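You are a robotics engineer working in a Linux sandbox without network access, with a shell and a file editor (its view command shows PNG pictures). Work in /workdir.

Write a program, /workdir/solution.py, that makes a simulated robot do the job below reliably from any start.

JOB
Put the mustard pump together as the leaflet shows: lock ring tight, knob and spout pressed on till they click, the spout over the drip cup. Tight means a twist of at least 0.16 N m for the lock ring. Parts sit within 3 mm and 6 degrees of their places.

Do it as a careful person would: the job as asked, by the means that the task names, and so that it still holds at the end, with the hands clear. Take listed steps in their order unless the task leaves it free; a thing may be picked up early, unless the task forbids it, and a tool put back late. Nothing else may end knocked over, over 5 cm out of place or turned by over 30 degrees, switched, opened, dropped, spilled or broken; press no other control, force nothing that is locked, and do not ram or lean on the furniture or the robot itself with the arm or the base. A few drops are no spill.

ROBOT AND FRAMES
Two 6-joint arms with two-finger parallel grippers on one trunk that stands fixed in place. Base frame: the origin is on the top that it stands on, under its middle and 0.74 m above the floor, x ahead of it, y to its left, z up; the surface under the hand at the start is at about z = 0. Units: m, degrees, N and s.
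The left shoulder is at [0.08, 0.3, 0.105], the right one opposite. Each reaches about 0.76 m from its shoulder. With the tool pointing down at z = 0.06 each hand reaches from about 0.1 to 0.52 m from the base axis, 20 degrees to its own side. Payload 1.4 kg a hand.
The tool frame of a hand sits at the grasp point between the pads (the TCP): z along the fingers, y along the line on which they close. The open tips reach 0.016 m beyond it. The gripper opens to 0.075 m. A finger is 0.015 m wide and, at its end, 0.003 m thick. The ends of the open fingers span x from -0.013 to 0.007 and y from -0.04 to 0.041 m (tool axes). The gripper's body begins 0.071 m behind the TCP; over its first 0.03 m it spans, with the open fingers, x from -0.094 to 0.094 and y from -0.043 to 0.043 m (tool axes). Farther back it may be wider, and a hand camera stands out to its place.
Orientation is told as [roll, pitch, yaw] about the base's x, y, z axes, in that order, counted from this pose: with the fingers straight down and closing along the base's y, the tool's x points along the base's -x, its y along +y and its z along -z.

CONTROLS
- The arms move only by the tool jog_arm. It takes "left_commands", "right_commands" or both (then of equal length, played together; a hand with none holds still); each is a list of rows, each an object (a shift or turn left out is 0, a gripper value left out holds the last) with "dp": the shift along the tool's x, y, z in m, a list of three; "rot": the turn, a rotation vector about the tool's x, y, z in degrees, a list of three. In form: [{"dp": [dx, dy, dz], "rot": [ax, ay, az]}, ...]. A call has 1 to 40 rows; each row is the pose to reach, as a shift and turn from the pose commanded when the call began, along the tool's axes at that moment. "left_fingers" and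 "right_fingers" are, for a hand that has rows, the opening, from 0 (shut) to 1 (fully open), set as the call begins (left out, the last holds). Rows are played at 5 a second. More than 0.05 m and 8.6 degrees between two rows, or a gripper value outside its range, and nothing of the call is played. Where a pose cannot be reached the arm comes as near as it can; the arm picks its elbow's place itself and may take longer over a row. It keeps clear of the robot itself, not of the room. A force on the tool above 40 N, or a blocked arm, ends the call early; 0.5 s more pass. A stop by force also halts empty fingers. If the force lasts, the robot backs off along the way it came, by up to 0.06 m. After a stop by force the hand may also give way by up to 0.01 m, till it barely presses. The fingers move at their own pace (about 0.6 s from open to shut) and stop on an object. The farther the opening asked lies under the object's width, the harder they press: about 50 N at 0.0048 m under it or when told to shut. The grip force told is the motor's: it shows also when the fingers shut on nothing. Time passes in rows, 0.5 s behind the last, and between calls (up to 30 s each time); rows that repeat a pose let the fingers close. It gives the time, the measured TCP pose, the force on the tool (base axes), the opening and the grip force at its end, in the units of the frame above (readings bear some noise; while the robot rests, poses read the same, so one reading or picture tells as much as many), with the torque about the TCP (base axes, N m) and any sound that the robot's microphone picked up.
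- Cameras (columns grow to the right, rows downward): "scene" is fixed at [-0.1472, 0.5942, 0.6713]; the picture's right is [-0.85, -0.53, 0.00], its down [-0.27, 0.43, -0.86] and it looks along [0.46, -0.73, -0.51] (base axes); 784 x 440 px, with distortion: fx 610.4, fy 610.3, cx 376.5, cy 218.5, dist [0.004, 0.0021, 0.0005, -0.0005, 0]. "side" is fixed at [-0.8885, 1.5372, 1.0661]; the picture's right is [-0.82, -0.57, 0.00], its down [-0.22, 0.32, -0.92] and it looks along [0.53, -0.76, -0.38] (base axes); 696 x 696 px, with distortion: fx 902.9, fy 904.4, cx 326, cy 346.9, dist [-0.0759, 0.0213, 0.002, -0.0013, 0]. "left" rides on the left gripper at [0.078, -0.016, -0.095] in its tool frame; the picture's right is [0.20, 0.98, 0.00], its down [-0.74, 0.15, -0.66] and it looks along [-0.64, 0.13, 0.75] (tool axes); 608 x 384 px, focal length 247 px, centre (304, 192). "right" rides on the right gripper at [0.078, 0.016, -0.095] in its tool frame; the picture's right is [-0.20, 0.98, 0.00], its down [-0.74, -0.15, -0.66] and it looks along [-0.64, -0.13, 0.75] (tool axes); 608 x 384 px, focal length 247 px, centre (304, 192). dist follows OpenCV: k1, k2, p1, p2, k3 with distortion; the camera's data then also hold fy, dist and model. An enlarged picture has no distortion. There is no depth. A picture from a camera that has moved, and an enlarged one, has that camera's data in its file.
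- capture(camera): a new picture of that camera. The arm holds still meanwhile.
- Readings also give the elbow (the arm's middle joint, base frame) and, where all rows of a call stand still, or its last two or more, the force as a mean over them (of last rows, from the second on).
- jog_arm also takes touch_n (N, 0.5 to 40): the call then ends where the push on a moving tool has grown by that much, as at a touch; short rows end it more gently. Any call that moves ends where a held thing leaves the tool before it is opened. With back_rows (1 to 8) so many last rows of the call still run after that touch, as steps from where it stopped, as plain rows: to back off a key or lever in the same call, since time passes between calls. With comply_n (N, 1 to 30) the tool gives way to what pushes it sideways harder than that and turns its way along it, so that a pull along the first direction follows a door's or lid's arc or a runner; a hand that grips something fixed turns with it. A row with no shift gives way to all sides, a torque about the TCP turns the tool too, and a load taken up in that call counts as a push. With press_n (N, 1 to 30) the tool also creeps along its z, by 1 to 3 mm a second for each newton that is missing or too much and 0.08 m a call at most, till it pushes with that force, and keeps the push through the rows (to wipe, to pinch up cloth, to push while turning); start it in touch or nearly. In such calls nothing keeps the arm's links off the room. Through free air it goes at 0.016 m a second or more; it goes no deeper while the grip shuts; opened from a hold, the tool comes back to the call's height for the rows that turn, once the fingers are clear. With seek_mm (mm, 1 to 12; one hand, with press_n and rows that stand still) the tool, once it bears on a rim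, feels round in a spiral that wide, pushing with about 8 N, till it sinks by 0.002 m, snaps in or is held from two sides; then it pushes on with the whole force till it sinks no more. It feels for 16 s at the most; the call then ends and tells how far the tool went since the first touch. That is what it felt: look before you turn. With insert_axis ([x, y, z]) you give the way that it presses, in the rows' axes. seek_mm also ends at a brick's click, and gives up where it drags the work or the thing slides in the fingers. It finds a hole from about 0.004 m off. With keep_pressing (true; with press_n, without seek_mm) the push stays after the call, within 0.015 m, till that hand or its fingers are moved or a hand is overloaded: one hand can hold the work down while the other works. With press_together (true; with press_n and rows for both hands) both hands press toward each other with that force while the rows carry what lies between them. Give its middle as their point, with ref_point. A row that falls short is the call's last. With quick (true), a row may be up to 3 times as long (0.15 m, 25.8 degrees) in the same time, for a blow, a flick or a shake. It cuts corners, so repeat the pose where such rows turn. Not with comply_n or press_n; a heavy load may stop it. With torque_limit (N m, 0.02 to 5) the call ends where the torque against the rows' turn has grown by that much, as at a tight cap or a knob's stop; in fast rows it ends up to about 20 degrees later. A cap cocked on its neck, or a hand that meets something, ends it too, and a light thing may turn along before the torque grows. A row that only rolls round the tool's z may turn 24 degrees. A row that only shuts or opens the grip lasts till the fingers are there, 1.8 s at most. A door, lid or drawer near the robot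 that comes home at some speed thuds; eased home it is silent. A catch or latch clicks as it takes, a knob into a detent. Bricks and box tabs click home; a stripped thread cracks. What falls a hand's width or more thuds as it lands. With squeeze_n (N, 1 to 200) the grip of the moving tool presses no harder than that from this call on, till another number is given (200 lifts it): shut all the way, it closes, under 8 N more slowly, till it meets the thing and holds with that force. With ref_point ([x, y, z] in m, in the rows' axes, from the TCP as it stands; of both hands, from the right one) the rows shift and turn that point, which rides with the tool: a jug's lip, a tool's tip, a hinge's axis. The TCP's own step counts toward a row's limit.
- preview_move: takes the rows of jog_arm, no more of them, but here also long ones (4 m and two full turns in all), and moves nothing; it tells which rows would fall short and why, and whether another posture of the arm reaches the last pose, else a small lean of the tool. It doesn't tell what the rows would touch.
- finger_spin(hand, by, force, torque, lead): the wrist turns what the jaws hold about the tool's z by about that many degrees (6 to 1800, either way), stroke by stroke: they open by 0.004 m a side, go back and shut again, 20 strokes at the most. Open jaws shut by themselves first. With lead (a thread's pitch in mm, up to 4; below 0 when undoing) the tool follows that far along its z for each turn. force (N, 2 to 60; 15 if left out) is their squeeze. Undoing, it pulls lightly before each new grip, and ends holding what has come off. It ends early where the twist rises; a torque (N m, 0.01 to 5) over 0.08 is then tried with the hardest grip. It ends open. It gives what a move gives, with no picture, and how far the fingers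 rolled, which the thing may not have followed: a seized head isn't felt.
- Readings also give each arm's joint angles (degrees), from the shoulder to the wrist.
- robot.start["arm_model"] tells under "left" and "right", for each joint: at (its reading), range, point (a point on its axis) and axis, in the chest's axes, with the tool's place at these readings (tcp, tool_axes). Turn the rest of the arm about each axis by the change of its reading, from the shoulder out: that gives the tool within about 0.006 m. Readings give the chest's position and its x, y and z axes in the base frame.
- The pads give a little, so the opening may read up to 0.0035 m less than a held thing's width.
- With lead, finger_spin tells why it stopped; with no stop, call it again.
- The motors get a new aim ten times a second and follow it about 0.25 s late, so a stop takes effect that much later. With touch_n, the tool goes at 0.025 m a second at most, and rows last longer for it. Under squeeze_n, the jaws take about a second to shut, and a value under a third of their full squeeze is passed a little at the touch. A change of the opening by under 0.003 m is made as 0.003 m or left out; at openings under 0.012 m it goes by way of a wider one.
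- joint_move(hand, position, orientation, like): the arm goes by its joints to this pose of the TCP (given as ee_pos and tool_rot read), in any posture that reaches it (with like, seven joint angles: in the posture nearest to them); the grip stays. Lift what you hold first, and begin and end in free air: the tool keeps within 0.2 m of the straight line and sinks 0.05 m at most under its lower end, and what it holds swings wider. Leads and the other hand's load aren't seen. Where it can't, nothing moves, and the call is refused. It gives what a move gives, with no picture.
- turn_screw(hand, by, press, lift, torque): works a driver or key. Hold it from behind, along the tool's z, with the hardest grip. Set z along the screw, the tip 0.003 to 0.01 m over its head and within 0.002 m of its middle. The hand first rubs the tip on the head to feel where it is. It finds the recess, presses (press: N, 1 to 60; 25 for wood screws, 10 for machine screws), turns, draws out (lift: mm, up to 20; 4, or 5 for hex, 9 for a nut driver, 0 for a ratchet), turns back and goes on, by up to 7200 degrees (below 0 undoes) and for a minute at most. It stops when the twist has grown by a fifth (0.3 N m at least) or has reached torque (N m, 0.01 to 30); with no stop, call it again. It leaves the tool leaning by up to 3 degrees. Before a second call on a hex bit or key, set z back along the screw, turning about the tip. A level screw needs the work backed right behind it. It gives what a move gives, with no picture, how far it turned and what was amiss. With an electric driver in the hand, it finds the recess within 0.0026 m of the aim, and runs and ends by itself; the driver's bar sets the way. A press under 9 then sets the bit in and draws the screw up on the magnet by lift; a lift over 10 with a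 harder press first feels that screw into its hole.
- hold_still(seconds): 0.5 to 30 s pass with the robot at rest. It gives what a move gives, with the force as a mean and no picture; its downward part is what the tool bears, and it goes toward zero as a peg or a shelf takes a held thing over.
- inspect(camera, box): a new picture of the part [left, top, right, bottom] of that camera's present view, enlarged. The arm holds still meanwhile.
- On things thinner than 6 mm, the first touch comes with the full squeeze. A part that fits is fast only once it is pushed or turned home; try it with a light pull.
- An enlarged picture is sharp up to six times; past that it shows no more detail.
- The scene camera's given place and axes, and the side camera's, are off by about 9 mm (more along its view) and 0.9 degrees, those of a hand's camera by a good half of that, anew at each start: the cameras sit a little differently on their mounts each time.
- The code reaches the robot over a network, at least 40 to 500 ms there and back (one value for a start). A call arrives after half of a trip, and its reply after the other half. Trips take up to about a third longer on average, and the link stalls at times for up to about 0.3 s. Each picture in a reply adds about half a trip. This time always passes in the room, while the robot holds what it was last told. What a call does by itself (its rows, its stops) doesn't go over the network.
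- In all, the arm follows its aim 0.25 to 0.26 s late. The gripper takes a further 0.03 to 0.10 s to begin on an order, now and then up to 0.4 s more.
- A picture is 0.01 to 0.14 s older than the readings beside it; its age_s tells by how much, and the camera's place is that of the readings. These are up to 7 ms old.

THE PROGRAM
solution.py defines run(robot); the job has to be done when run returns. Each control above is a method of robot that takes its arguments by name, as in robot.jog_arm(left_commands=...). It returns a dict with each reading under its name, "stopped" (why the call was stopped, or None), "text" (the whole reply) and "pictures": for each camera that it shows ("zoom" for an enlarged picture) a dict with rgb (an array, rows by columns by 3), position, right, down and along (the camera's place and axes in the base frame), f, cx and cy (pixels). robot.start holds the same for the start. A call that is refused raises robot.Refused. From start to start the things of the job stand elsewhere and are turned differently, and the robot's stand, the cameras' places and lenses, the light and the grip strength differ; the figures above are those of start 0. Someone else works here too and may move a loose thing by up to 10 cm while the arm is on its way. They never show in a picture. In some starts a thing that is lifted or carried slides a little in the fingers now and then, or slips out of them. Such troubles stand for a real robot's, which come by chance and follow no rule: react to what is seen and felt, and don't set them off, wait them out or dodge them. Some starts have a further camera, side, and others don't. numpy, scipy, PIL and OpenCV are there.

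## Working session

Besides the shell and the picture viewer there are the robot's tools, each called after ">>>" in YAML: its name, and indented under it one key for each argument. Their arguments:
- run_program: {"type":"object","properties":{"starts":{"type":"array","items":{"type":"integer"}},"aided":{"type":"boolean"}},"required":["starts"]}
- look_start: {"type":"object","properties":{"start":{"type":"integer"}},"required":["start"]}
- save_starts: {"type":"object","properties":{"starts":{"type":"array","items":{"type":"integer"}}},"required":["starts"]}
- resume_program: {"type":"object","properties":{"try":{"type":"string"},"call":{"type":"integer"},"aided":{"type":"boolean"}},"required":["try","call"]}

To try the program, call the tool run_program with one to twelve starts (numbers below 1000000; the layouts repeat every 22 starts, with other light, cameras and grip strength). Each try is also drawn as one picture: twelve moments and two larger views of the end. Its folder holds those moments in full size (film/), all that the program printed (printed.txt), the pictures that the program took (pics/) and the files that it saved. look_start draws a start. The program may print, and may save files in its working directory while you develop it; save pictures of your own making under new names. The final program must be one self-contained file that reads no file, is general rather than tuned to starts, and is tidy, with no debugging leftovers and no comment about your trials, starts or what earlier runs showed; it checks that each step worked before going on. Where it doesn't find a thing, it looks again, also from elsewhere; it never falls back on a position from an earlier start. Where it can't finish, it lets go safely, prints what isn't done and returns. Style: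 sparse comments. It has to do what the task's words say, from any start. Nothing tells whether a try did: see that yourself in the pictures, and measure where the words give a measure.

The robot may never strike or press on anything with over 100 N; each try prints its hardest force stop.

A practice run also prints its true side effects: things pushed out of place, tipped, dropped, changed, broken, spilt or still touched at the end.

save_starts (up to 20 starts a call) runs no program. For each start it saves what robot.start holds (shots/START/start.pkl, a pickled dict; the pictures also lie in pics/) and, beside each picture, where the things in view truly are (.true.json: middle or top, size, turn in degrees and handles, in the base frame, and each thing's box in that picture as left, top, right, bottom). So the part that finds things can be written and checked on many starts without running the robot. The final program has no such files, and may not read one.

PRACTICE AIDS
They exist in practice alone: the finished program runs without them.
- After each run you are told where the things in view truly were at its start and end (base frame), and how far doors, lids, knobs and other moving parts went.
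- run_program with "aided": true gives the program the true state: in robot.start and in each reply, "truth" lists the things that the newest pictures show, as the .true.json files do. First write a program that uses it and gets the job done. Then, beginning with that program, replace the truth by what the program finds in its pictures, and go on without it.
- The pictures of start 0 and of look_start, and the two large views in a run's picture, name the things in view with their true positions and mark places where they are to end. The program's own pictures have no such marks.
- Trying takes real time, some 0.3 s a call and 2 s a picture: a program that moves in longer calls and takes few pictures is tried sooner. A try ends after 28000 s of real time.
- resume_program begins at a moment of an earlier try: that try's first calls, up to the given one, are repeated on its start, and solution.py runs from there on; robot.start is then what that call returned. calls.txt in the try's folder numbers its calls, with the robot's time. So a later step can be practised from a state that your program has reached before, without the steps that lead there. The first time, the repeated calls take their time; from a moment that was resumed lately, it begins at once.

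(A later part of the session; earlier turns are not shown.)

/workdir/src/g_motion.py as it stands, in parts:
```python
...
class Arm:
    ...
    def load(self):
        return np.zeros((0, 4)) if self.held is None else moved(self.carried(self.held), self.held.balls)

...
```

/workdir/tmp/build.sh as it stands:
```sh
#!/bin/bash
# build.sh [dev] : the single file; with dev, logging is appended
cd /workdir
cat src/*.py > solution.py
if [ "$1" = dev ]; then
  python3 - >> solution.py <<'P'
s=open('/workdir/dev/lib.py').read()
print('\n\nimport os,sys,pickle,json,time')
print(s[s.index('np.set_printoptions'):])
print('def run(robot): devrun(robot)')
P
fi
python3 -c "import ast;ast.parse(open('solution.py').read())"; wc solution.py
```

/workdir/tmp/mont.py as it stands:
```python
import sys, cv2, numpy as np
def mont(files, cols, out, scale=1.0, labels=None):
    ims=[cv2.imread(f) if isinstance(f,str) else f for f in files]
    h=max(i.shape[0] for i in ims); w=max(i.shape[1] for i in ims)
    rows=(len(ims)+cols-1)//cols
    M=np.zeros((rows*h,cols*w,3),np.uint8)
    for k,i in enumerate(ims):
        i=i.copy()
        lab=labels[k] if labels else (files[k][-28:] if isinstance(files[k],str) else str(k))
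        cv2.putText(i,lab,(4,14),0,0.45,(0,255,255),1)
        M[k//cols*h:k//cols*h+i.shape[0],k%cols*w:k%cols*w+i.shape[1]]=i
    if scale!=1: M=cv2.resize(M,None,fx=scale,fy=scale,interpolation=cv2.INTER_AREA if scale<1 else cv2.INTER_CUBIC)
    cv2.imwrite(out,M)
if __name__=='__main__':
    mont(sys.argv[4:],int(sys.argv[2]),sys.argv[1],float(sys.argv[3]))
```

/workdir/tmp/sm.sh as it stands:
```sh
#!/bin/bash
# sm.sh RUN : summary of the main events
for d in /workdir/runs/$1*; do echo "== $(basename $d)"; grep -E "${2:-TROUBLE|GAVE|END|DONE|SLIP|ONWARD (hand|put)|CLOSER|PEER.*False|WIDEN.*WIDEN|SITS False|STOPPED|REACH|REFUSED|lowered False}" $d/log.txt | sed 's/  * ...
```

```bash
cd /workdir/runs/057_start234/pics && python3 /workdir/tmp/mont.py /workdir/tmp/m.jpg 4 0.6 200_zoom.png 201_zoom.png 204_zoom.png 205_zoom.png 220_zoom.png 221_zoom.png 222_zoom.png 226_zoom.png 227_zoom.png 232_zoom.png 236_zoom.png 238_zoom.png 239_zoom.png 240_zoom.png 255_zoom.png 257_zoom.png
```

```text
(no output)
```

View /workdir/tmp/m.jpg

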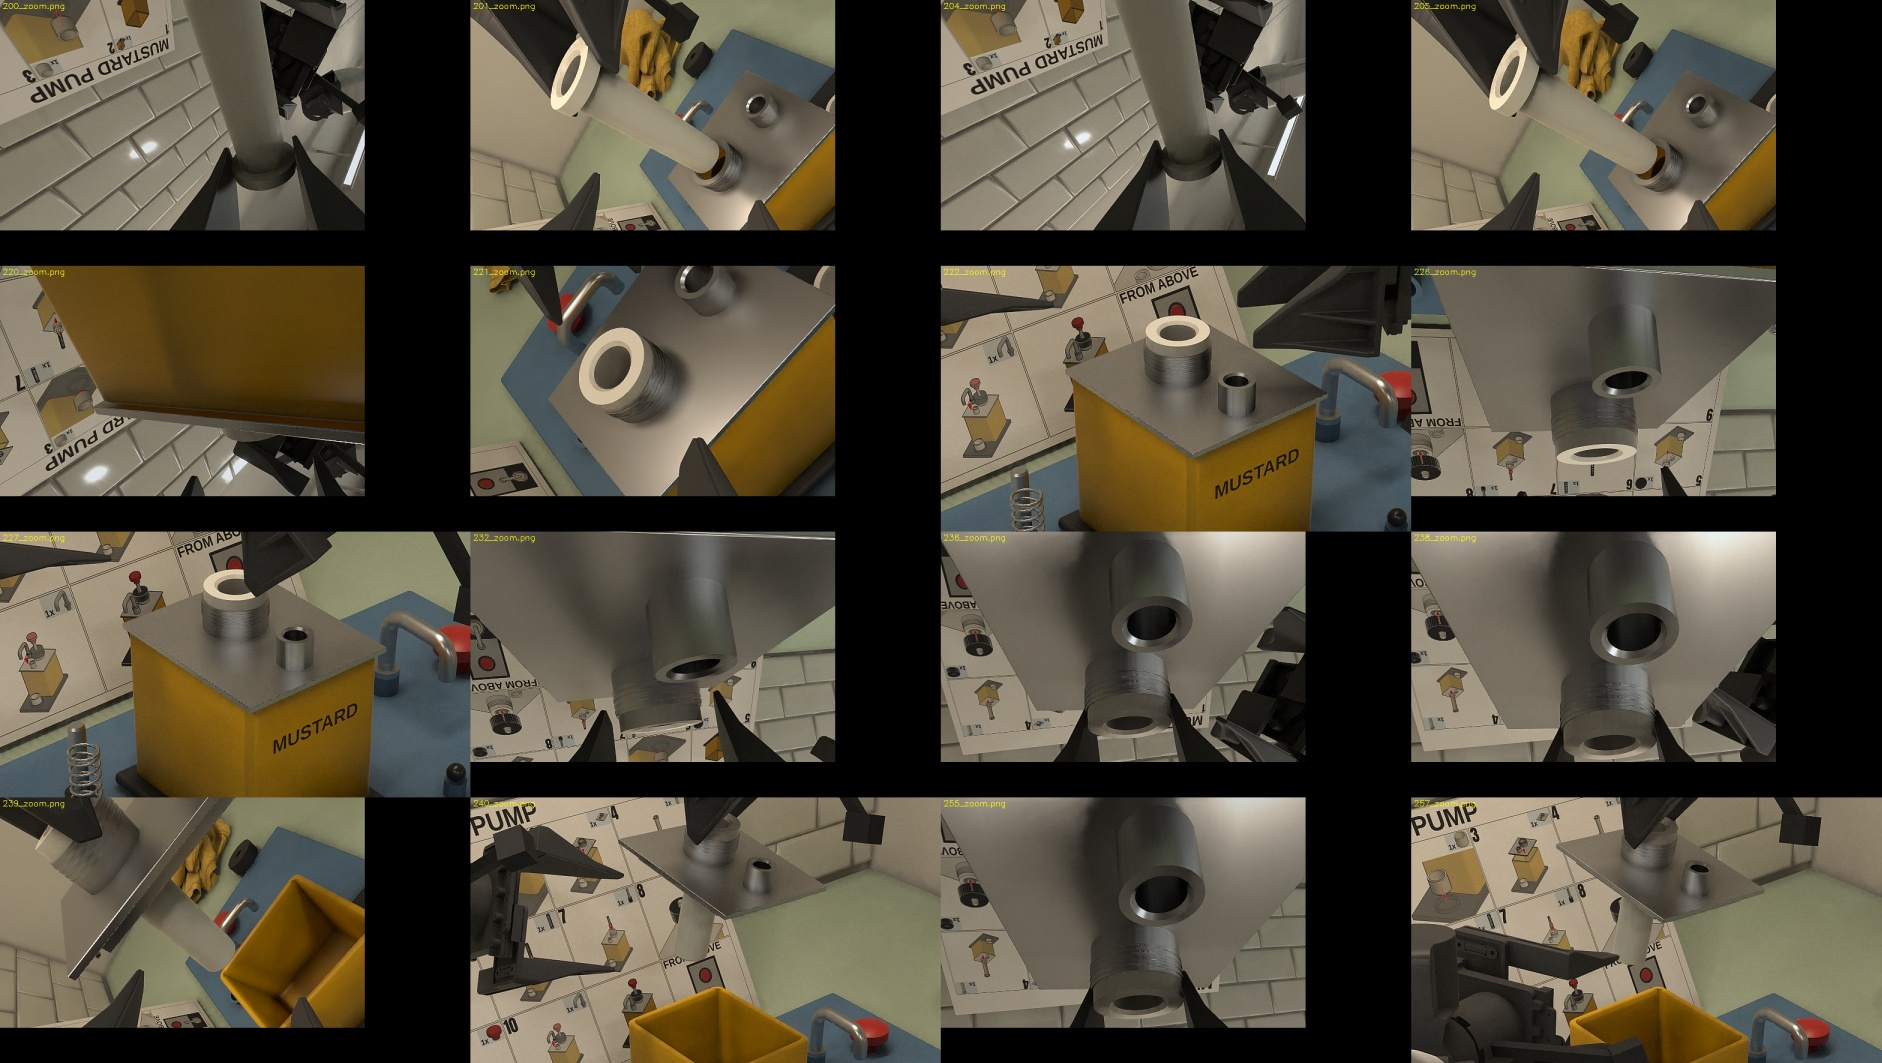

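```bash
cd /workdir && tmp/build.sh dev && sed -i 's/^def run(robot): devrun(robot)$/def run(robot): devrun(robot,parts=PARTS[:3])/' solution.py && tail -1 solution.py
```

```text
  2447  15858 129638 solution.py
def run(robot): devrun(robot,parts=PARTS[:3])
```

>>> run_program:
  starts: [234]
  aided: true

```text
start 234: the program ran to its end; ended at 390 s after 167 calls; force stops 0; side effects: none; picture: runs/058_start234/film.png
truly, at the start (base frame, m): drip cup middle [0.497, -0.378, 0.028], turned -5.0 degrees; pump lid middle [0.452, 0.085, 0.029], turned 9.0 degrees; pump barrel middle [0.147, -0.034, 0.018], turned -52.0 degrees; valve ball middle [0.29, -0.27, 0.03], turned 90.0 degrees; pump spring middle [0.39, -0.03, 0.057], turned -90.0 degrees; pump plunger middle [0.429, -0.05, 0.052], turned 38.0 degrees; lock ring middle [0.298, -0.477, 0.018], turned -34.0 degrees; pump knob middle [0.408, -0.394, 0.028], turned -115.0 degrees; pump spout middle [0.388, -0.325, 0.051], turned -90.0 degrees; red napkin middle [0.481, 0.326, 0.018], its own corners [[0.499, 0.319, 0.008], [0.533, 0.245, 0.01], [0.459, 0.211, 0.001], [0.379, 0.428, 0.001]], 33% lying open; mustard well middle [0.34, -0.155, 0.077], turned -90.0 degrees; clothes peg middle [0.26, 0.295, 0.006], turned -90.0 degrees; blue drying board middle [0.375, -0.155, 0.019], turned -90.0 degrees; blue peg tin middle [0.27, 0.39, 0.015], turned -90.0 degrees; pump leaflet middle [0.648, -0.157, 0.133], turned -90.0 degrees; green fry carton middle [0.37, 0.59, 0.012], turned -90.0 degrees
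truly, at the end (base frame, m): drip cup middle [0.27, -0.155, 0.04], turned 45.0 degrees; pump lid middle [0.374, -0.156, 0.151], turned -90.0 degrees; pump barrel middle [0.392, -0.156, 0.112], turned -98.0 degrees; valve ball middle [0.29, -0.27, 0.03], turned 90.0 degrees; pump spring middle [0.39, -0.03, 0.057], turned -90.0 degrees; pump plunger middle [0.429, -0.05, 0.052], turned 38.0 degrees; lock ring middle [0.298, -0.477, 0.018], turned -34.0 degrees; pump knob middle [0.408, -0.394, 0.028], turned -115.0 degrees; pump spout middle [0.388, -0.325, 0.051], turned -90.0 degrees; green fry carton middle [0.37, 0.59, 0.012], turned -90.0 degrees; yellow t-shirt middle [0.341, -0.632, 0.032], its own corners (two of the hem, then the upper outer ends) [[0.345, -0.711, 0.001], [0.337, -0.639, 0.001], [0.439, -0.583, 0.001], [0.264, -0.687, 0.001]], the middle of its top edge [0.363, -0.548, 0.005], 21% lying open; pizza box lid flap middle [0.285, 0.675, 0.002], turned to 0.0 degrees (shut 90.0, open 0.0); red fry carton middle [0.21, 0.59, 0.012], turned -90.0 degrees; blue peg tin middle [0.27, 0.39, 0.015], turned -90.0 degrees; pizza box lid middle [0.285, 0.788, 0.002], turned to 0.0 degrees (shut 90.0, open 0.0); red napkin middle [0.481, 0.326, 0.018], its own corners [[0.499, 0.319, 0.008], [0.533, 0.245, 0.01], [0.459, 0.211, 0.001], [0.379, 0.428, 0.001]], 33% lying open
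truly, parts that move: pizza box lid flap turns from 90 (shut) to 0 (open) degrees: 0 at the start, 0 to 0 on the way, 0 at the end; pizza box left lid wing turns from 90 (shut) to 0 (open) degrees: 0 at the start, 0 to 0 on the way, 0 at the end; pizza box lid turns from 90 (shut) to 0 (open) degrees: 0 at the start, 0 to 0 on the way, 0 at the end
left ['ball', 'spring', 'plunger', 'lock ring', 'knob', 'spout']
```

```bash
cd /workdir && cat > solution.py <<'E'
def run(robot):
    print(robot.start["text"][:900])
E
python3 - <<'E'
import pickle,glob
s=pickle.load(open(sorted(glob.glob('/workdir/shots/*/start.pkl'))[0],'rb'))
m=s['arm_model']['left']; print([j['range'] for j in m['joints']] if 'joints' in m else m)
E
grep -n "joint_move" runs/057_start237/calls.txt; grep -h REACH runs/0[45]*/log.txt | cut -c1-220 | head -20
```

```text
{'at': [0.48, 24.85, 0.0, 76.3, 79.19, 89.39, 0.86], 'range': [[-148.0, 173.0], [-88.0, 118.0], [0.0, 0.0], [2.0, 175.0], [-88.0, 88.0], [2.0, 178.0], [-118.0, 118.0]], 'point': [[0.06, 0.3, -0.0409], [0.08, 0.2998, 0.0], [0.08, 0.2998, 0.0], [0.1909, 0.2989, 0.2396], [0.4429, 0.2968, 0.2511], [0.482, 0.2965, 0.1768], [0.4422, 0.2964, 0.1418]], 'axis': [[0.0, 0.0, -1.0], [0.0084, 1.0, 0.0], [0.0, 0.0, 0.0], [0.0084, 1.0, 0.0], [0.0084, 1.0, 0.0], [0.9999, -0.0084, -0.006], [0.0061, 0.0106, 0.9999]], 'slides': [False, False, False, False, False, False, False], 'tcp': [0.3974, 0.2947, 0.0111], 'tool_axes': [[-1.0, -0.0066, 0.0062], [-0.0067, 0.9999, -0.0106], [-0.0061, -0.0106, -0.9999]]}
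1:1 0.8 s joint_move
3:3 7.9 s joint_move
151:151 330.0 s joint_move
428:428 881.1 s joint_move
#374 t918 c69 REACH arm can: row 13 (row 13: joint 4 at its end (1 is at the shoulder); short by 0.015 m and 3.0 degrees)
#237 t582 c69 REACH arm can: row 4 (row 4: the arm would meet the robot's body; short by 0.003 m and 0.0 degrees)
#249 t602 c71 REACH arm can: row 1 (row 1: the arm would meet the robot's body; short by 0.011 m and 1.0 degrees)
#258 t615 c74 REACH arm can: row 4 (row 4: the arm would meet the robot's body; short by 0.004 m and 0.0 degrees)
#160 t407 c48 REACH arm can: row 4 (row 4: the arm would meet the robot's body; short by 0.006 m and 0.0 degrees)
#281 t682 c89 REACH rm can: row 5 (row 5: the arm would meet the robot's body; short by 0.006 m and 0.0 degrees)
#534 t1123 c88 REACH arm can: row 5 (row 5: joint 4 at its end (1 is at the shoulder); short by 0.007 m and 0.0 degrees)
```

>>> resume_program:
  try: "057_start234"
  call: 113

```text
start 234: the program ran to its end; ended at 307 s after 0 calls; force stops 0; side effects: none; picture: runs/059_start234/film.png
truly, at the start (base frame, m): drip cup middle [0.497, -0.378, 0.028], turned -5.0 degrees; pump lid middle [0.452, 0.085, 0.029], turned 9.0 degrees; pump barrel middle [0.147, -0.034, 0.018], turned -52.0 degrees; valve ball middle [0.29, -0.27, 0.03], turned 90.0 degrees; pump spring middle [0.39, -0.03, 0.057], turned -90.0 degrees; pump plunger middle [0.429, -0.05, 0.052], turned 38.0 degrees; lock ring middle [0.298, -0.477, 0.018], turned -34.0 degrees; pump knob middle [0.408, -0.394, 0.028], turned -115.0 degrees; pump spout middle [0.388, -0.325, 0.051], turned -90.0 degrees; red napkin middle [0.481, 0.326, 0.018], its own corners [[0.499, 0.319, 0.008], [0.533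, 0.245, 0.01], [0.459, 0.211, 0.001], [0.379, 0.428, 0.001]], 33% lying open; mustard well middle [0.34, -0.155, 0.077], turned -90.0 degrees; clothes peg middle [0.26, 0.295, 0.006], turned -90.0 degrees; blue drying board middle [0.375, -0.155, 0.019], turned -90.0 degrees; blue peg tin middle [0.27, 0.39, 0.015], turned -90.0 degrees; pump leaflet middle [0.648, -0.157, 0.133], turned -90.0 degrees; green fry carton middle [0.37, 0.59, 0.012], turned -90.0 degrees
truly, at the end (base frame, m): drip cup middle [0.27, -0.154, 0.04], turned -92.0 degrees; pump lid middle [0.375, -0.156, 0.151], turned -90.0 degrees; pump barrel middle [0.147, -0.034, 0.018], turned -52.0 degrees; valve ball middle [0.29, -0.27, 0.03], turned 90.0 degrees; pump spring middle [0.39, -0.03, 0.057], turned -90.0 degrees; pump plunger middle [0.429, -0.05, 0.052], turned 38.0 degrees; lock ring middle [0.298, -0.477, 0.018], turned -34.0 degrees; pump knob middle [0.408, -0.394, 0.028], turned -115.0 degrees; pump spout middle [0.388, -0.325, 0.051], turned -90.0 degrees; mustard well middle [0.34, -0.155, 0.077], turned -90.0 degrees; blue drying board middle [0.375, -0.155, 0.019], turned -90.0 degrees; clothes peg middle [0.26, 0.295, 0.006], turned -90.0 degrees; pump leaflet middle [0.648, -0.157, 0.133], turned -90.0 degrees
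clock: 307.4
left_ee_pos: [0.107, -0.0433, 0.0666]
left_tool_rot: [3.8, -5.1, -175.0]
left_ft_force: [-1.2, -1.7, 2.5]
left_torque: [0.09, -0.07, 0.07]
left_finger_gap: 0.0462
left_gripper_force: 0.1
left_joint angles: [87.1, 13.9, 0.0, 101.7, 60.5, 85.0, -87.6]
left_elbow: [0.064, 0.217, 0.3611]
left hand out of reach, approached as far as the arm can: row 3 (row 3: the arm would meet the robot's body; short by 0.004 m and 0.0 degrees)
right_ee_pos: [0.2681, -0.2018, 0.2062]
right_tool_rot: [45.6, -18.1, -26.9]
right_ft_force: [-1.2, 1.7, 0.1]
right_torque: [-0.09, 0.03, -0.06]
right_finger_gap: 0.075
right_gripper_force: 0.2
right_joint angles: [-3.7, -33.8, 0.0, 122.4, 55.5, 55.1, 27.1]
right_elbow: [-0.0669, -0.2922, 0.324]
left joints allow a turn about the tool's z of: [20.0, -220.0]
chest position: [-0.0001, -0.0, 0.105]
chest axes: [[1.0, 0.0, 0.0], [0.0, 1.0, 0.0], [0.0, 0.0, 1.
```

```bash
cd /workdir; cat tmp/build.sh; wc -l src/*.py; cat src/k_job.py
```

```text
#!/bin/bash
# build.sh [dev] : the single file; with dev, logging is appended
cd /workdir
cat src/*.py > solution.py
if [ "$1" = dev ]; then
  python3 - >> solution.py <<'P'
s=open('/workdir/dev/lib.py').read()
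print('\n\nimport os,sys,pickle,json,time')
print(s[s.index('np.set_printoptions'):])
print('def run(robot): devrun(robot)')
P
fi
python3 -c "import ast;ast.parse(open('solution.py').read())"; wc solution.py
   321 src/a_geom.py
   126 src/b_parts.py
    50 src/c_arm.py
    70 src/d_hand.py
   182 src/e_see.py
    82 src/f_belief.py
   260 src/g_motion.py
   307 src/h_room.py
   288 src/i_find.py
   222 src/j_plan.py
   412 src/k_job.py
  2320 total


# ---------------------------------------------------------------- the job

class Job:
    def __init__(self, robot):
        self.room = Room(robot)
        self.plan, self.finder = Planner(self.room), Finder(self.room)
        self.seated, self.snapped = [], []

    def holder(self, part):
        return next((arm for arm in self.room.arms if arm.held is part), None)

    def bases(self):
        return ["well"] + [base for base in (LID, BARREL, PLUNGER) if base in self.seated]

    def site(self, part, top):
        """The corners of a box round where a part goes in."""
        goal = self.plan.goal(part)
        below = goal[:3, 3] + grid((-0.04, 0.04), (-0.04, 0.04), part.entry - 0.035)
        return np.vstack([self.room.around(part, raised(goal, top)), self.room.around("well") if part is LID else below])

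    def height(self, part):
        return ((self.room.pose(part) - self.plan.goal(part)) @ np.r_[part.shape.centre, 1])[2]

    def aside(self, part):
        return apart(part, self.room.pose(part), raised(self.plan.goal(part), self.height(part)))

    def over_pump(self, part):
        return part in self.room.belief and self.aside(part) < 0.03 and self.height(part) < part.entry + 0.06

    # ------------------------------------------------------------ measuring

    def check_well(self, pics, least=0.42):
        fits = [self.room.observe(pic, name) for pic in pics for name in self.bases()]
        if sum(fit.count for fit in fits) > 100 and not any(fit.score > least and fit.count > 20 for fit in fits):
            raise Shifted("the well is not where it was")

    def look_about(self, arm):
        """Sets a hand right by the board before it goes down, and makes sure that the well has stayed."""
        self.room.register(self.room.picture(arm.camera))
        self.check_well([self.room.picture("scene", self.room.around("well"))], 0.3)

    def gauge(self, cameras, part, points=None):
        """Measures a part with each camera and, where points give the view, the pump too. Gives in how many it was seen."""
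        room, arm = self.room, self.holder(part)
        pics = [room.picture(camera, room.around(part) if points is None else points) for camera in cameras]
        if points is not None:
            self.check_well(pics)
        if arm and arm.camera in cameras:
            self.catch_slip(arm, [pic for pic in pics if pic.camera == arm.camera or part is SPRING])
        return sum(room.observe(pic, part).good for pic in pics)

    def catch_slip(self, arm, pics):
        """Looks whether the held part has slid or turned between the pads."""
        room, part = self.room, arm.held
        for pic in pics:
            pic.T = room.pose(pic.camera)
        T, screens = room.pose(part), room.screens(part)
        fit = lambda T, mm, deg: fit_pose(part.shape, T, pics, doubt_of(
            part, T, (mm, 0.7, mm), (0.7, deg, 0.7), arm.tool(), arm.hold.frame[:3, 3]), screens, slack=0.7 * MM)
        down = -T[:3, 2] if part is SPRING else -EZ
        same = fit(T, 1, 1)
        slid = max((fit(shift(k * PITCH * down) @ T, 3, 5) for k in range(-1, 4)), key=Fit.merit)
        move, rise = untwist(inv(T) @ slid.T), (slid.T - T)[2] @ arm.hold.frame[:, 3]
        if slid.merit() > same.merit() + 0.04 + 0.12 * ramp(rise, 3 * MM, 7 * MM) and move @ slid.info @ move > 40:
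            room.hang(part, arm.hand, slid.T, (2, 0.5, 2), (0.7, 2, 0.7), arm.tool())
        else:
            room.loosen(part, (0.4, 0.1, 0.4), (0.1, 0.5, 0.1), arm.tool())

    def recheck(self, part, cameras, doubt):
        """Measures a part on the pump anew. Gives in how many pictures it was seen."""
        self.room.loosen_well(doubt, doubt)
        self.room.loosen(part, (0.5 * doubt, 0.5 * doubt, 2 * doubt), doubt)
        return self.gauge(cameras, part, self.site(part, 0.01))

    def peer_in(self, arm, part):
        """Looks down the barrel for a part. Tells whether it is there."""
        room, seat, outer = self.room, self.plan.goal(BALL), ("board", "well", LID) + HIDDEN
        mouth = room.pose(BARREL)[:3, 3] + grid((-0.02, 0.02), (-0.02, 0.02), 0.128)
        room.post(arm, apply(seat, BALL.balls[::4, :3]), without=outer, height=(89, 90), distance=(0.22, 0.32))
        room.hang(part, "well", self.plan.goal(part), (2, 2, 1), 1)
        pic = room.picture(arm.camera, mouth)
        for name in (LID, BARREL):
            room.observe(pic, name)
        return room.observe(pic, part, without=outer).good

    # ------------------------------------------------------------ taking and leaving

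    def grasp(self, arm, part, hold, G):
        room, giver = self.room, self.holder(part)
        at = lambda back: drawn_back(room.pose(part) @ G, back)
        upright = not giver and np.sin(lean(room.pose(part))) < 0.05

        def look(*cameras):
            if not any(self.gauge([camera], part) for camera in cameras):
                raise Failed("the %s is not where it was" % part.name)

        arm.travel(arm.solve(at(APPROACH))[0], hold.open)
        arm.hold = hold
        if not giver:
            self.look_about(arm)
        room.loosen(part, (2, 2, 0.3 if upright else 1), (0.5, 0.5, 2) if upright else 2)
        look(arm.camera)
        self.gauge(["scene"], part)
        if not giver and np.isinf(self.plan.picking(arm, part, hold, at(0)[None], 2 * MM)[0]):
            raise Failed("the %s lies otherwise than it seemed" % part.name)
        arm.settle(at(0.025), tries=1)
        look(arm.camera, "scene")
        for _ in range(3):
            arm.settle(at(0), step=0.005, tries=2)
            self.gauge([arm.camera], part)
            miss = length((arm.tool() - at(0))[:3, 3])
            if miss < (1.3 if part is BALL else 2) * MM:
                break
        if miss > 6 * MM:
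            raise Failed("the hand does not get to the " + part.name)
        if hold.width < 0.013 and not (upright or giver):
            arm.glide(raised(arm.tool(), -3 * MM))
        arm.grip(0, part.squeeze)
        if part is BALL and arm.gap > hold.width + 0.7 * MM:  # the tips have caught its stand
            arm.grip(hold.loose)
            arm.settle(raised(arm.tool(), 2.5 * MM), tries=2)
            arm.grip(0, part.squeeze)
        if not -4 * MM < arm.gap - hold.width < 1.5 * MM:
            raise Failed("the grip missed the " + part.name)
        H = arm.carried(part)
        centre, axis = (H @ hold.frame)[:3, 3], (H @ hold.frame)[:3, 2]
        H = shift(-centre[1] * EY) @ about(centre, swing(axis, unit(axis * [1, 0, 1]))) @ H
        room.hang(part, arm.hand, arm.tool() @ H, (1.5, 0.5, 1.5), (1, 2, 1), arm.tool())
        arm.held, self.plan.failures = part, Counter()

    def pick(self, part):
        for self.plan.leeway in (0, 2 * MM, 4 * MM):
            cost, *grip = self.plan.first_grip(part)
            if np.isfinite(cost):
                break
        else:
            raise Failed("no grip for the " + part.name)
        arm, hold, G = grip
        self.plan.tried.append(self.room.pose(part) @ G)
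        self.grasp(arm, part, hold, G)
        self.lift(arm, 0.045)
        self.gauge([arm.camera], part)

    def lift(self, arm, least):
        """Lifts the held part straight up, and out of the pump if it is in it."""
        part = arm.held
        out = part.entry + 0.012 - self.height(part) if self.over_pump(part) else 0
        arm.glide(raised(arm.tool(), max(out, least)), 0.004)

    def hand_over(self, arm, part, T, hold, G):
        arm.travel(arm.solve(T @ inv(arm.carried(part)))[0])
        self.gauge([arm.camera, "scene"], part)
        taking = moved(self.room.pose(part) @ G, hand_balls(arm.other.hand, hold.open))
        if clearance(arm.solids(), taking[None])[0] > 4 * MM:
            self.grasp(arm.other, part, hold, G)
            arm.let_go()
            self.gauge([arm.other.camera], part)

    def put_down(self, arm, part, T):
        room, place = self.room, inv(self.room.pose("board")) @ T
        tool = lambda height: raised(room.pose("board") @ place, height) @ inv(arm.carried(part))
        arm.travel(arm.solve(tool(0.035))[0])
        self.look_about(arm)
        self.gauge([arm.camera, "scene"], part)
        arm.settle(tool(0.008), tries=2)
        arm.glide(tool(-0.003), 0.002)
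        room.hang(part, "board", room.pose("board") @ place, (3, 3, 0.5), (0.5, 0.5, 3))
        arm.let_go()

    # ------------------------------------------------------------ fitting

    def place(self, arm, part, spin, drop):
        room, watcher = self.room, arm.other
        hover = max(part.entry, drop) + 0.006
        tool = lambda height: raised(self.plan.goal(part), height) @ spin @ inv(arm.carried(part))
        arm.travel(arm.solve(tool(hover + 0.02))[0])
        sweep = [arm.cloud(arm.solve(T)[0]) for T in (tool(drop), drawn_back(tool(drop), APPROACH))]
        cameras = [arm.camera, watcher.camera, "scene"]
        eyes = [room.pose(camera)[:3, 3] for camera in cameras[:2 if self.plan.failures["place"] else 1]]
        room.post(watcher, self.site(part, hover), sweep, eyes, self.seated + [part])
        room.loosen_well(1, 1)
        if not self.gauge(cameras, part, self.site(part, hover + 0.02)):
            raise Failed("the %s is not seen in the hand" % part.name)
        for _ in range(4):
            arm.settle(tool(hover), 0.7 * MM, point=arm.carried(part)[:3, 3])
            self.gauge(cameras[:2], part, self.site(part, hover))
            if self.aside(part) < 1.2 * MM:
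                break
        cost, drops = self.plan.placing(arm, part, arm.hold, spin[None] @ inv(arm.carried(part)), 3 * MM)
        if np.isinf(cost[0]) or self.aside(part) > 5 * MM:
            raise Failed("the %s can't be set in as it is held" % part.name)
        room.heard = ""
        if not self.lower(arm, part, tool, max(drop, drops[0])):
            raise Failed("the %s does not go in" % part.name)
        if part in SNAPS:
            self.press(arm, part)
        room.hang(part, "well", raised(room.pose(part), part.drops[0] * (part is RING) - self.height(part)), 1, 1)
        arm.let_go()
        if not (self.peer_in(arm, part) if part in HIDDEN else self.recheck(part, cameras, 1.5)):
            raise Failed("the %s is not seen in its place" % part.name)

    def lower(self, arm, part, tool, end):
        """Lowers a part in stages, feeling round where it catches. Tells whether it got down to end."""
        bottom, enough = (end, end + 0.006) if end else (-0.004, part.entry / 2)
        a = np.linspace(0, 5 * np.pi, 30)
        r = np.interp(a, [0, 4 * np.pi, 5 * np.pi], [0.001, 0.0045, 0])
        spiral, level = shift(np.c_[r * np.cos(a), r * np.sin(a), 0 * a]), max(part.entry - 0.007, bottom)
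        soft, shove = softness(arm.hand, arm.q), 0
        while True:
            before = self.height(part)
            arm.glide(tool(level), 0.002)
            if self.height(part) > max(level + 0.004, enough):
                lag = np.clip(4 * soft, 0.004, 0.008)
                arm.follow(arm.solve(spiral @ tool(max(self.height(part) - lag, bottom) - shove))[0])
            if level <= bottom and self.height(part) <= enough:
                return True
            if self.height(part) > max(before - 0.002, enough):
                if shove:
                    return False
                shove = 2 * soft
            level = max(self.height(part) - 0.016, bottom) - shove

    def press(self, arm, part):
        """Presses the held part harder and harder, and then rocks it, till it clicks."""
        room, start = self.room, arm.tool()
        level = lambda: raised(start, (arm.tool() - start)[2, 3])
        a = np.linspace(0, 4 * np.pi, 17)
        rock = about(room.pose(part)[:3, 3], turn(EX, DEG * np.sin(a)) @ turn(EY, DEG * np.sin(a / 2)))
        for push, way in [(push, rock[:1]) for push in range(5, 33, 3)] + [(23, rock)]:
            if not room.clicked():
                with suppress(Stopped):
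                    arm.follow(arm.solve(way @ level())[0], push=push)
        arm.glide(level())
        if room.clicked():
            self.snapped.append(part)

    def screw(self, part):
        """Turns a part down stroke by stroke till it bears the twist."""
        room, hold = self.room, part.holds[0]
        arm, G, angle = self.plan.stroke(part)
        upright = lambda: raised(self.plan.goal(part), self.height(part))
        arc = lambda a, b, step: np.linspace(a, b, int(abs(b - a) / (step * DEG)) + 2)[1:]
        sweep = lambda a, b: arm.follow(arm.solve(upright() @ turn(EZ, arc(a, b, 6)) @ G)[0])
        at, tight = -angle / 2, False
        arm.other.park()
        arm.travel(arm.solve(drawn_back(upright() @ turn(EZ, at) @ G, APPROACH))[0], hold.loose)
        arm.hold = hold
        self.recheck(part, [arm.camera, "scene"], 1.5)
        arm.glide(upright() @ turn(EZ, at) @ G, 0.005)
        for _ in range(int(5 * 2 * np.pi / angle)):
            sweep(at, 0)
            self.recheck(part, [arm.camera], 0.5)
            arm.settle(upright() @ G, 1.5 * MM, tries=2)
            arm.grip(0, 18)
            start, axis, angles = arm.tool(), upright()[:3, 3], arc(0, -angle, 4)
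            way = raised(about(axis, turn(EZ, angles)) @ start, angles / (2 * np.pi) * THREAD - 1 * MM)
            try:
                arm.follow(arm.solve(way)[0], torque_limit=0.22)
            except Stopped:
                tight = self.bears_twist(arm, axis)
            at = wrap(heading(arm.tool() @ inv(start)) + angle / 2) - angle / 2
            arm.play([arm.q])
            arm.grip(hold.loose)
            room.hang(part, "well", raised(upright(), max(at / (2 * np.pi) * THREAD, -self.height(part))), 0.5, 0.3)
            if tight:
                break
        sweep(at, -angle / 2)
        arm.glide(drawn_back(arm.tool(), APPROACH), 0.007)
        if not (tight and self.recheck(part, [arm.camera, "scene"], 1.5) and self.height(part) < 3 * MM):
            self.plan.failures["screw"] += 1
            raise Failed("the %s is not down and tight" % part.name)

    def bears_twist(self, arm, axis):
        """Whether the part stands the twist that is asked and, on top of it, the joints' friction."""
        arm.grip(0, 30 + 10 * self.plan.failures["screw"])
        start = arm.tool()
        return any(arm.glide(about(axis, turn(EZ, -angle * DEG)) @ start)[arm.hand + "_torque"][2] > 0.4
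                   for angle in range(2, 13))

    def sits(self, part):
        """Whether a part that no hand holds is in its place, or ready to be screwed down."""
        if part in SNAPS:
            return part in self.snapped and self.aside(part) < 6 * MM
        return self.aside(part) < (9 if part in HIDDEN else 4.5) * MM and self.height(part) < (0.014 if part is RING else 0.004)

    def step(self, part):
        arm = self.holder(part)
        if arm:
            G = inv(arm.carried(part))
            cost, name, *how = self.plan.onward(arm, part, arm.hold, G, 1.5 * MM)
            if np.isinf(cost) or self.plan.failures[name] > 2:
                return self.lay_aside(arm)
            try:
                getattr(self, name)(arm, part, *how)
            except Failed:
                self.plan.failures[name] += 1
                raise
        elif part not in self.room.belief:
            self.finder.search([part])
        elif self.sits(part):
            if part is RING:
                self.screw(part)
            self.seated.append(part)
        else:
            self.pick(part)

    def lay_aside(self, arm):
        """Puts the held part down in a pose in which it rests, or else as it hangs from the fingers."""
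        part, G = arm.held, inv(arm.carried(arm.held))
        cost, *place = self.plan.putting_down(arm, part, arm.hold, G, 12)
        if np.isinf(cost):
            T = DOWN @ inv(G)
            T = self.plan.free_places(part, raised(T, max(-moved(T, part.balls)[:, 2].min(), 0.02)))
            cost, *place = cheapest(zip(self.plan.picking(arm, part, arm.hold, T @ G), T))
        if np.isinf(cost):
            raise Failed("no place to put the %s down" % part.name)
        self.put_down(arm, part, *place)

    # ------------------------------------------------------------ troubles

    def free_hands(self):
        """Takes the hands out of whatever they are close to."""
        for arm in self.room.arms:
            arm.relax()
            if arm.held and arm.gap < arm.hold.width - 5 * MM:
                self.room.hang(arm.held, "well", self.room.pose(arm.held), 3, 3)
                arm.held = None
            if arm.held:
                self.lift(arm, 0.01)
            elif arm.hold and arm.room_left(arm.q[None], self.room.things() + [arm.other.cloud()])[0] < 0.01:
                arm.let_go()

    def find_again(self, part):
        """Looks for a part on the pump, if it was last there, and else round about."""
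        room, near = self.room, self.over_pump(part)
        arm = room.arms[1]
        if near and part not in HIDDEN:
            for height in (part.drops[0], part.entry):
                room.hang(part, "well", raised(self.plan.goal(part), height), 3, 3)
                room.post(arm, self.site(part, height), beside=[room.pose("scene")[:3, 3]], without=self.seated + [part])
                arm.other.park()
                if self.recheck(part, [arm.camera, "scene"], 2):
                    return
        elif near and self.peer_in(arm, part):
            return
        elif not near and part in room.belief:
            room.loosen(part, (3, 3, 0.5), (0.5, 0.5, 3))
            arm = min(room.arms, key=lambda arm: length((arm.tool() - room.pose(part))[:3, 3]))
            if room.observe(room.picture(arm.camera, room.around(part)), part, least=0.7, searches=2).good:
                return
        self.finder.search([part])

    def recover(self, part, trouble):
        print("Trying the %s again: %s" % (part.name, trouble))
        self.free_hands()
        if isinstance(trouble, Shifted):
            self.finder.find_well()
        if not self.holder(part):
            self.find_again(part)

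    def fit(self, part):
        self.plan.tried, trouble = [], None
        for _ in range(24):
            try:
                if trouble:
                    self.recover(part, trouble)
                trouble = None
                self.step(part)
            except Lost:
                raise
            except (Failed, self.room.robot.Refused) as error:
                trouble = error
            if part in self.seated:
                return
        raise trouble or Failed("the %s does not stay in its place" % part.name)

    def withdraw(self):
        """Puts down what is held and takes the arms away."""
        for arm in self.room.arms:
            with suppress(Failed, self.room.robot.Refused):
                self.free_hands()
                if arm.held:
                    self.lay_aside(arm)
            with suppress(Failed, self.room.robot.Refused):
                arm.park()

    def take_stock(self):
        """Finds the parts. One that doesn't show yet is sought again when its turn comes."""
        for _ in range(3):
            with suppress(Failed, self.room.robot.Refused):
                self.finder.search(PARTS, self.room.calibrate())
            if not self.room.wary:
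                return
        raise Failed("the arms can't look round")

    def assemble(self):
        self.take_stock()
        for part in PARTS:
            self.fit(part)


def run(robot):
    job = Job(robot)
    try:
        job.assemble()
    except (Failed, robot.Refused) as error:
        print("Gave up:", error)
    job.withdraw()
    left = [part.name for part in PARTS if part not in job.seated]
    print("Not fitted: " + ", ".join(left) if left else "The pump is put together.")
```

```bash
cd /workdir; cat src/b_parts.py; cat tmp/ed.py; cat tmp/ev.sh
```

```text
# ---------------------------------------------------------------- the things

STUFFS = ["white", "black", "red", "yellow", "blue", "steel", "other"]
NECK, SOCKET = np.array([18, 0, 0]), np.array([-42, 0, 0])
PITCH, THREAD = 7.63 * MM, 3 * MM
BALL_STAND, SPRING_HOLDER, SPOUT_HOLDER = (-85, -115, 0), (15, 125, 0), (45, -170, 0)


def with_holders(s):
    for at, r, bore, top in (((-85, 125, 0), 19.8, 15.4, 37), (SPRING_HOLDER, 15.5, 11.3, 34), (BALL_STAND, 8, 0, 23.8),
                             (SPOUT_HOLDER, 11, 6.7, 27.7), ((95, -120, 0), 15.7, 11.5, 22)):
        s.tube("blue", r, 12, top, bore, at, creases="tT")
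    return s.done()


def make_well():
    s = Shape().box("yellow", (-65, -55, 12), (65, 55, 130), bevel=3.5, upright=9, step=4)
    for x, y in ((1, 0), (0, 1), (-1, 0), (0, -1)):
        lip = [62.5 * x, 52.5 * y, 127.5] + np.outer(np.linspace(-1, 1, 22), [52 * y, 42 * x, 0])
        s.wire("yellow", lip, 2.5, unit(np.array([-x, -y, 1.0])), 45 * DEG)
    s.box("black", (-145, -65, 0), (75, 65, 12), bevel=5.6, step=5)
    return s.tube("black", 26.7, 12, 18, 22, (-105, 0, 0), creases="tT").done()


def make_lid():
    s = Shape().box("steel", (-67, -57, 8), (67, 57, 12), bevel=0.3, step=4)
    s.box("steel", (-59, -49, 0), (59, 49, 8), edges=False)
    s.tube("steel", 22, 12, 34, 17, NECK, creases="t")
    return s.tube("steel", 11.7, 12, 31, 8.8, SOCKET, creases="t").done()


def make_spring():
    a = np.linspace(-1.4, 11.7, 290)
    z = np.interp(a, [-1.4, -0.4, 0, 10.7, 11.7], [1, 2, 4.7, 86.6, 88.7])
    s = Shape(opaque=False).wire("steel", np.c_[9.6 * np.cos(2 * np.pi * a), 9.6 * np.sin(2 * np.pi * a), z], 0.9)
    return s.tube("steel", 10.5, 0, 90, ends="", sides=False).done()


def make_knob():
    s = Shape().tube("red", 11, 0, 13, 6.3, ends="b", creases="bB").tube("red", 21, 16, 26, ends="")
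    for r, z0, z1 in ((13, 13, 16), (16.6, 26, 28.5), (12.4, 26, 31)):
        s.tube("red", r, z0, z1, ends="", sides=False)
    s.ridge("red", 20.9, 16.1, -73, 0, True).ridge("red", 20.9, 25.9, 0, 59, True)
    return s.ridge("red", 16.8, 28.4, 54, 64).ridge("red", 12.6, 30.9, 59, 90).done()


def make_spout():
    s = Shape().tube("steel", 6.4, 0, 15, bevel=(1.5, 0.1), ends="b").tube("steel", 11, 15, 20, creases="tb")
    bends = np.array([(0, 0, 20), (0, 0, 56), (-3.5, 0, 66), (-14, 0, 70.3), (-50, 0, 70.3), (-59.5, 0, 66.5),
                      (-63, 0, 57), (-63, 0, 43.5)])
    for a, b in zip(bends, bends[1:]):
        s.tube("steel", 6.4, 0, length(b - a), at=a, axis=b - a, ends="t" * bool(b[2] < 50), creases="t")
    return s.done()


def slab(lo, hi):
    return Shape().box("other", lo, hi, edges=False).done()


BOARD = with_holders(Shape().box("blue", (-150, -300, 0), (150, 300, 12), bevel=5.4, upright=5, step=2))
BOARD_HOLDERS, WELL = with_holders(Shape()), make_well()
CARD = Shape().box("white", (0, -210, 0), (3, 210, 300), step=6).done()
LEAFLET, LEAFLET_ANYWHERE = slab((-1, -213, -3), (150, 213, 303)), slab((-15, -270, -3), (150, 270, 320))
LEAFLET_AT = shift([0.186, 0, 0.003]) @ turn(EY, 30 * DEG)
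WALL = slab((385, -1500, 0), (900, 1500, 1500))
TABLE = slab((-500, -1500, -100), (1200, 1500, 0))
UNSEARCHED = slab((70, -1000, 0), (700, 1000, 145))
OUTSKIRTS = [slab((-200, -1000, 0), (400, -490, 115)), slab((-200, 430, 0), (400, 1000, 55))]


class Hold:
    """A round stretch of a part that may be gripped. pads are the points of the finger that may bear on it.

    play is how much wider the fingers open, and final whether the part may be set in by this hold."""

    def __init__(self, centre, width, price=0.0, axis=EZ, pads=((-2, 6), (-1, 11)), play=16, final=True):
        self.frame = shift(np.array(centre) * MM) @ swing(EZ, unit(np.array(axis, float)))
        self.width, self.price, self.final = width * MM, price, final
        self.pads = np.insert(pads, 1, 0, axis=1) * MM
        self.open, self.loose = np.minimum([width + play, width + min(play, 11)], 75) * MM


class Part:
    """A loose part, modelled as it sits in the pump, with z up from its lower end.

    seat is its place in the well's frame, where base takes it; entry is how far above that the two first meet.
    drops are the heights above the seat at which it may be let go, and rests the tilts at which it may be put down."""

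    def __init__(self, name, shape, base, seat, entry, holds, drops=(0,), rests=(0,), squeeze=200, weight=0.2,
                 round=True):
        self.name, self.shape, self.base, self.seat = name, shape, base, shift(np.array(seat) * MM)
        self.entry, self.holds, self.drops, self.rests = entry * MM, holds, np.array(drops) * MM, rests
        self.squeeze, self.weight, self.round = squeeze, weight, round
        self.balls = np.pad(shape.skin(70), ((0, 0), (0, 1)))


TIPS = ((-2, 6), (-1, 11), (-1, 13.5))
CUP = Part("drip cup", Shape().tube("white", 21, 1.2, 31.8, 17.2, creases="tT").done(), "well", (-105, 0, 12), 6,
           [Hold((0, 0, 24), 42), Hold((0, 0, 8), 42, 1)], squeeze=20)
LID = Part("lid", make_lid(), "well", (0, 0, 122), 8, [Hold(NECK + [0, 0, 27], 44)], weight=3.0, round=False)
BARREL = Part("barrel", Shape().tube("white", 15, 0, 5, bevel=(1.5, 0.1), ends="b").tube("white", 15, 5, 120, 13.7, ends="")
              .tube("white", 21, 120, 128, 13.7, creases="t").done(), LID, NECK + [0, 0, 36], 120,
              [Hold((0, 0, 124), 42), Hold((0, 0, 100), 30, 0.5), Hold((0, 0, 45), 30, 1)],
              drops=(4, 8, 12, 32, 38, 46), rests=(0, 87))
BALL = Part("ball", Shape().ball("black", 7, (0, 0, 7)).done(), BARREL, NECK + [0, 0, 42], 122,
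            [Hold((0, 0, 7), 14, pads=[(-1, 13)])], drops=(124, 127), squeeze=20)
SPRING = Part("spring", make_spring(), BARREL, NECK + [0, 0, 47], 117,
              [Hold((0, 0, 62), 21), Hold((0, 0, 28), 21, 1), Hold((0, 0, 78), 21, 2.5), Hold((0, 0, 12), 21, 2, final=False)],
              drops=(55, 63, 71, 79, 105), rests=(90,), squeeze=20)
PLUNGER = Part("plunger", Shape().tube("black", 11.1, 0, 24, bevel=(1.8, 0.1), creases="t")
               .tube("steel", 6, 24, 80, bevel=(0.1, 1.6), ends="t").done(), BARREL, NECK + [0, 0, 137], 27,
               [Hold((0, 0, 58), 12, pads=TIPS), Hold((0, 0, 12), 22.2, final=False)], drops=(4,), rests=(0, 95), weight=0.6)
RING = Part("lock ring", Shape().tube("black", 28, 0, 18, 22.4, creases="bB", ends="b")
            .tube("black", 28, 18, 23, 6.4, creases="tT", ends="t").done(), PLUNGER, NECK + [0, 0, 146], 71,
            [Hold((0, 0, 15), 56), Hold((0, 0, 6), 56, 1, final=False)], drops=(9,))
KNOB = Part("knob", make_knob(), PLUNGER, NECK + [0, 0, 205], 12,
            [Hold((0, 0, 21), 42), Hold((0, 0, 6), 22, 0.5, final=False)], rests=(0, 65))
SPOUT = Part("spout", make_spout(), LID, SOCKET + [0, 0, 139], 14,
             [Hold((0, 0, 44), 12.8, pads=TIPS), Hold((0, 0, 33), 12.8, 0.6, pads=TIPS[1:], play=11),
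              Hold((-24, 0, 70.3), 12.8, 0.6, EX, TIPS[1:], 12, False), Hold((-42, 0, 70.3), 12.8, 0.3, EX, TIPS[1:], 12, False),
              Hold((-63, 0, 50), 12.8, 0.8, EZ, TIPS[1:], 12, False), Hold((0, 0, 7), 12.8, 0.8, EZ, TIPS[1:], 12, False)],
             rests=(95, -95), round=False)
PARTS = [CUP, LID, BARREL, BALL, SPRING, PLUNGER, RING, KNOB, SPOUT]
SNAPS, HIDDEN = (KNOB, SPOUT), (BALL, SPRING)
def sub(f,a,b,n=1):
    f=f if '/' in f else __import__('glob').glob('/workdir/src/%s*'%f)[0]
    s=open(f).read(); assert s.count(a)==n,(f,a,s.count(a)); open(f,'w').write(s.replace(a,b))
def cut(f,a,b,new):
    f=f if '/' in f else __import__('glob').glob('/workdir/src/%s*'%f)[0]
    s=open(f).read(); i=s.index(a); j=s.index(b,i+1) if b else len(s); open(f,'w').write(s[:i]+new+s[j:])
#!/bin/bash
W=${W:-130} /workdir/tmp/sm.sh $1 'TROUBLE|GAVE|SLIP|ONWARD (hand|put)|CLOSER.*False|PEER.*False|SITS False|STOPPED.*(block|force|left the)|REACH|REFUSED|lowered False' | sed 's/ truth.*//' | awk '{k=$0; sub(/^#[0-9]+ /,"",k); if(k==p){c++} else {if(c)print "   x"c+1; c=0; print} p=k}'
```

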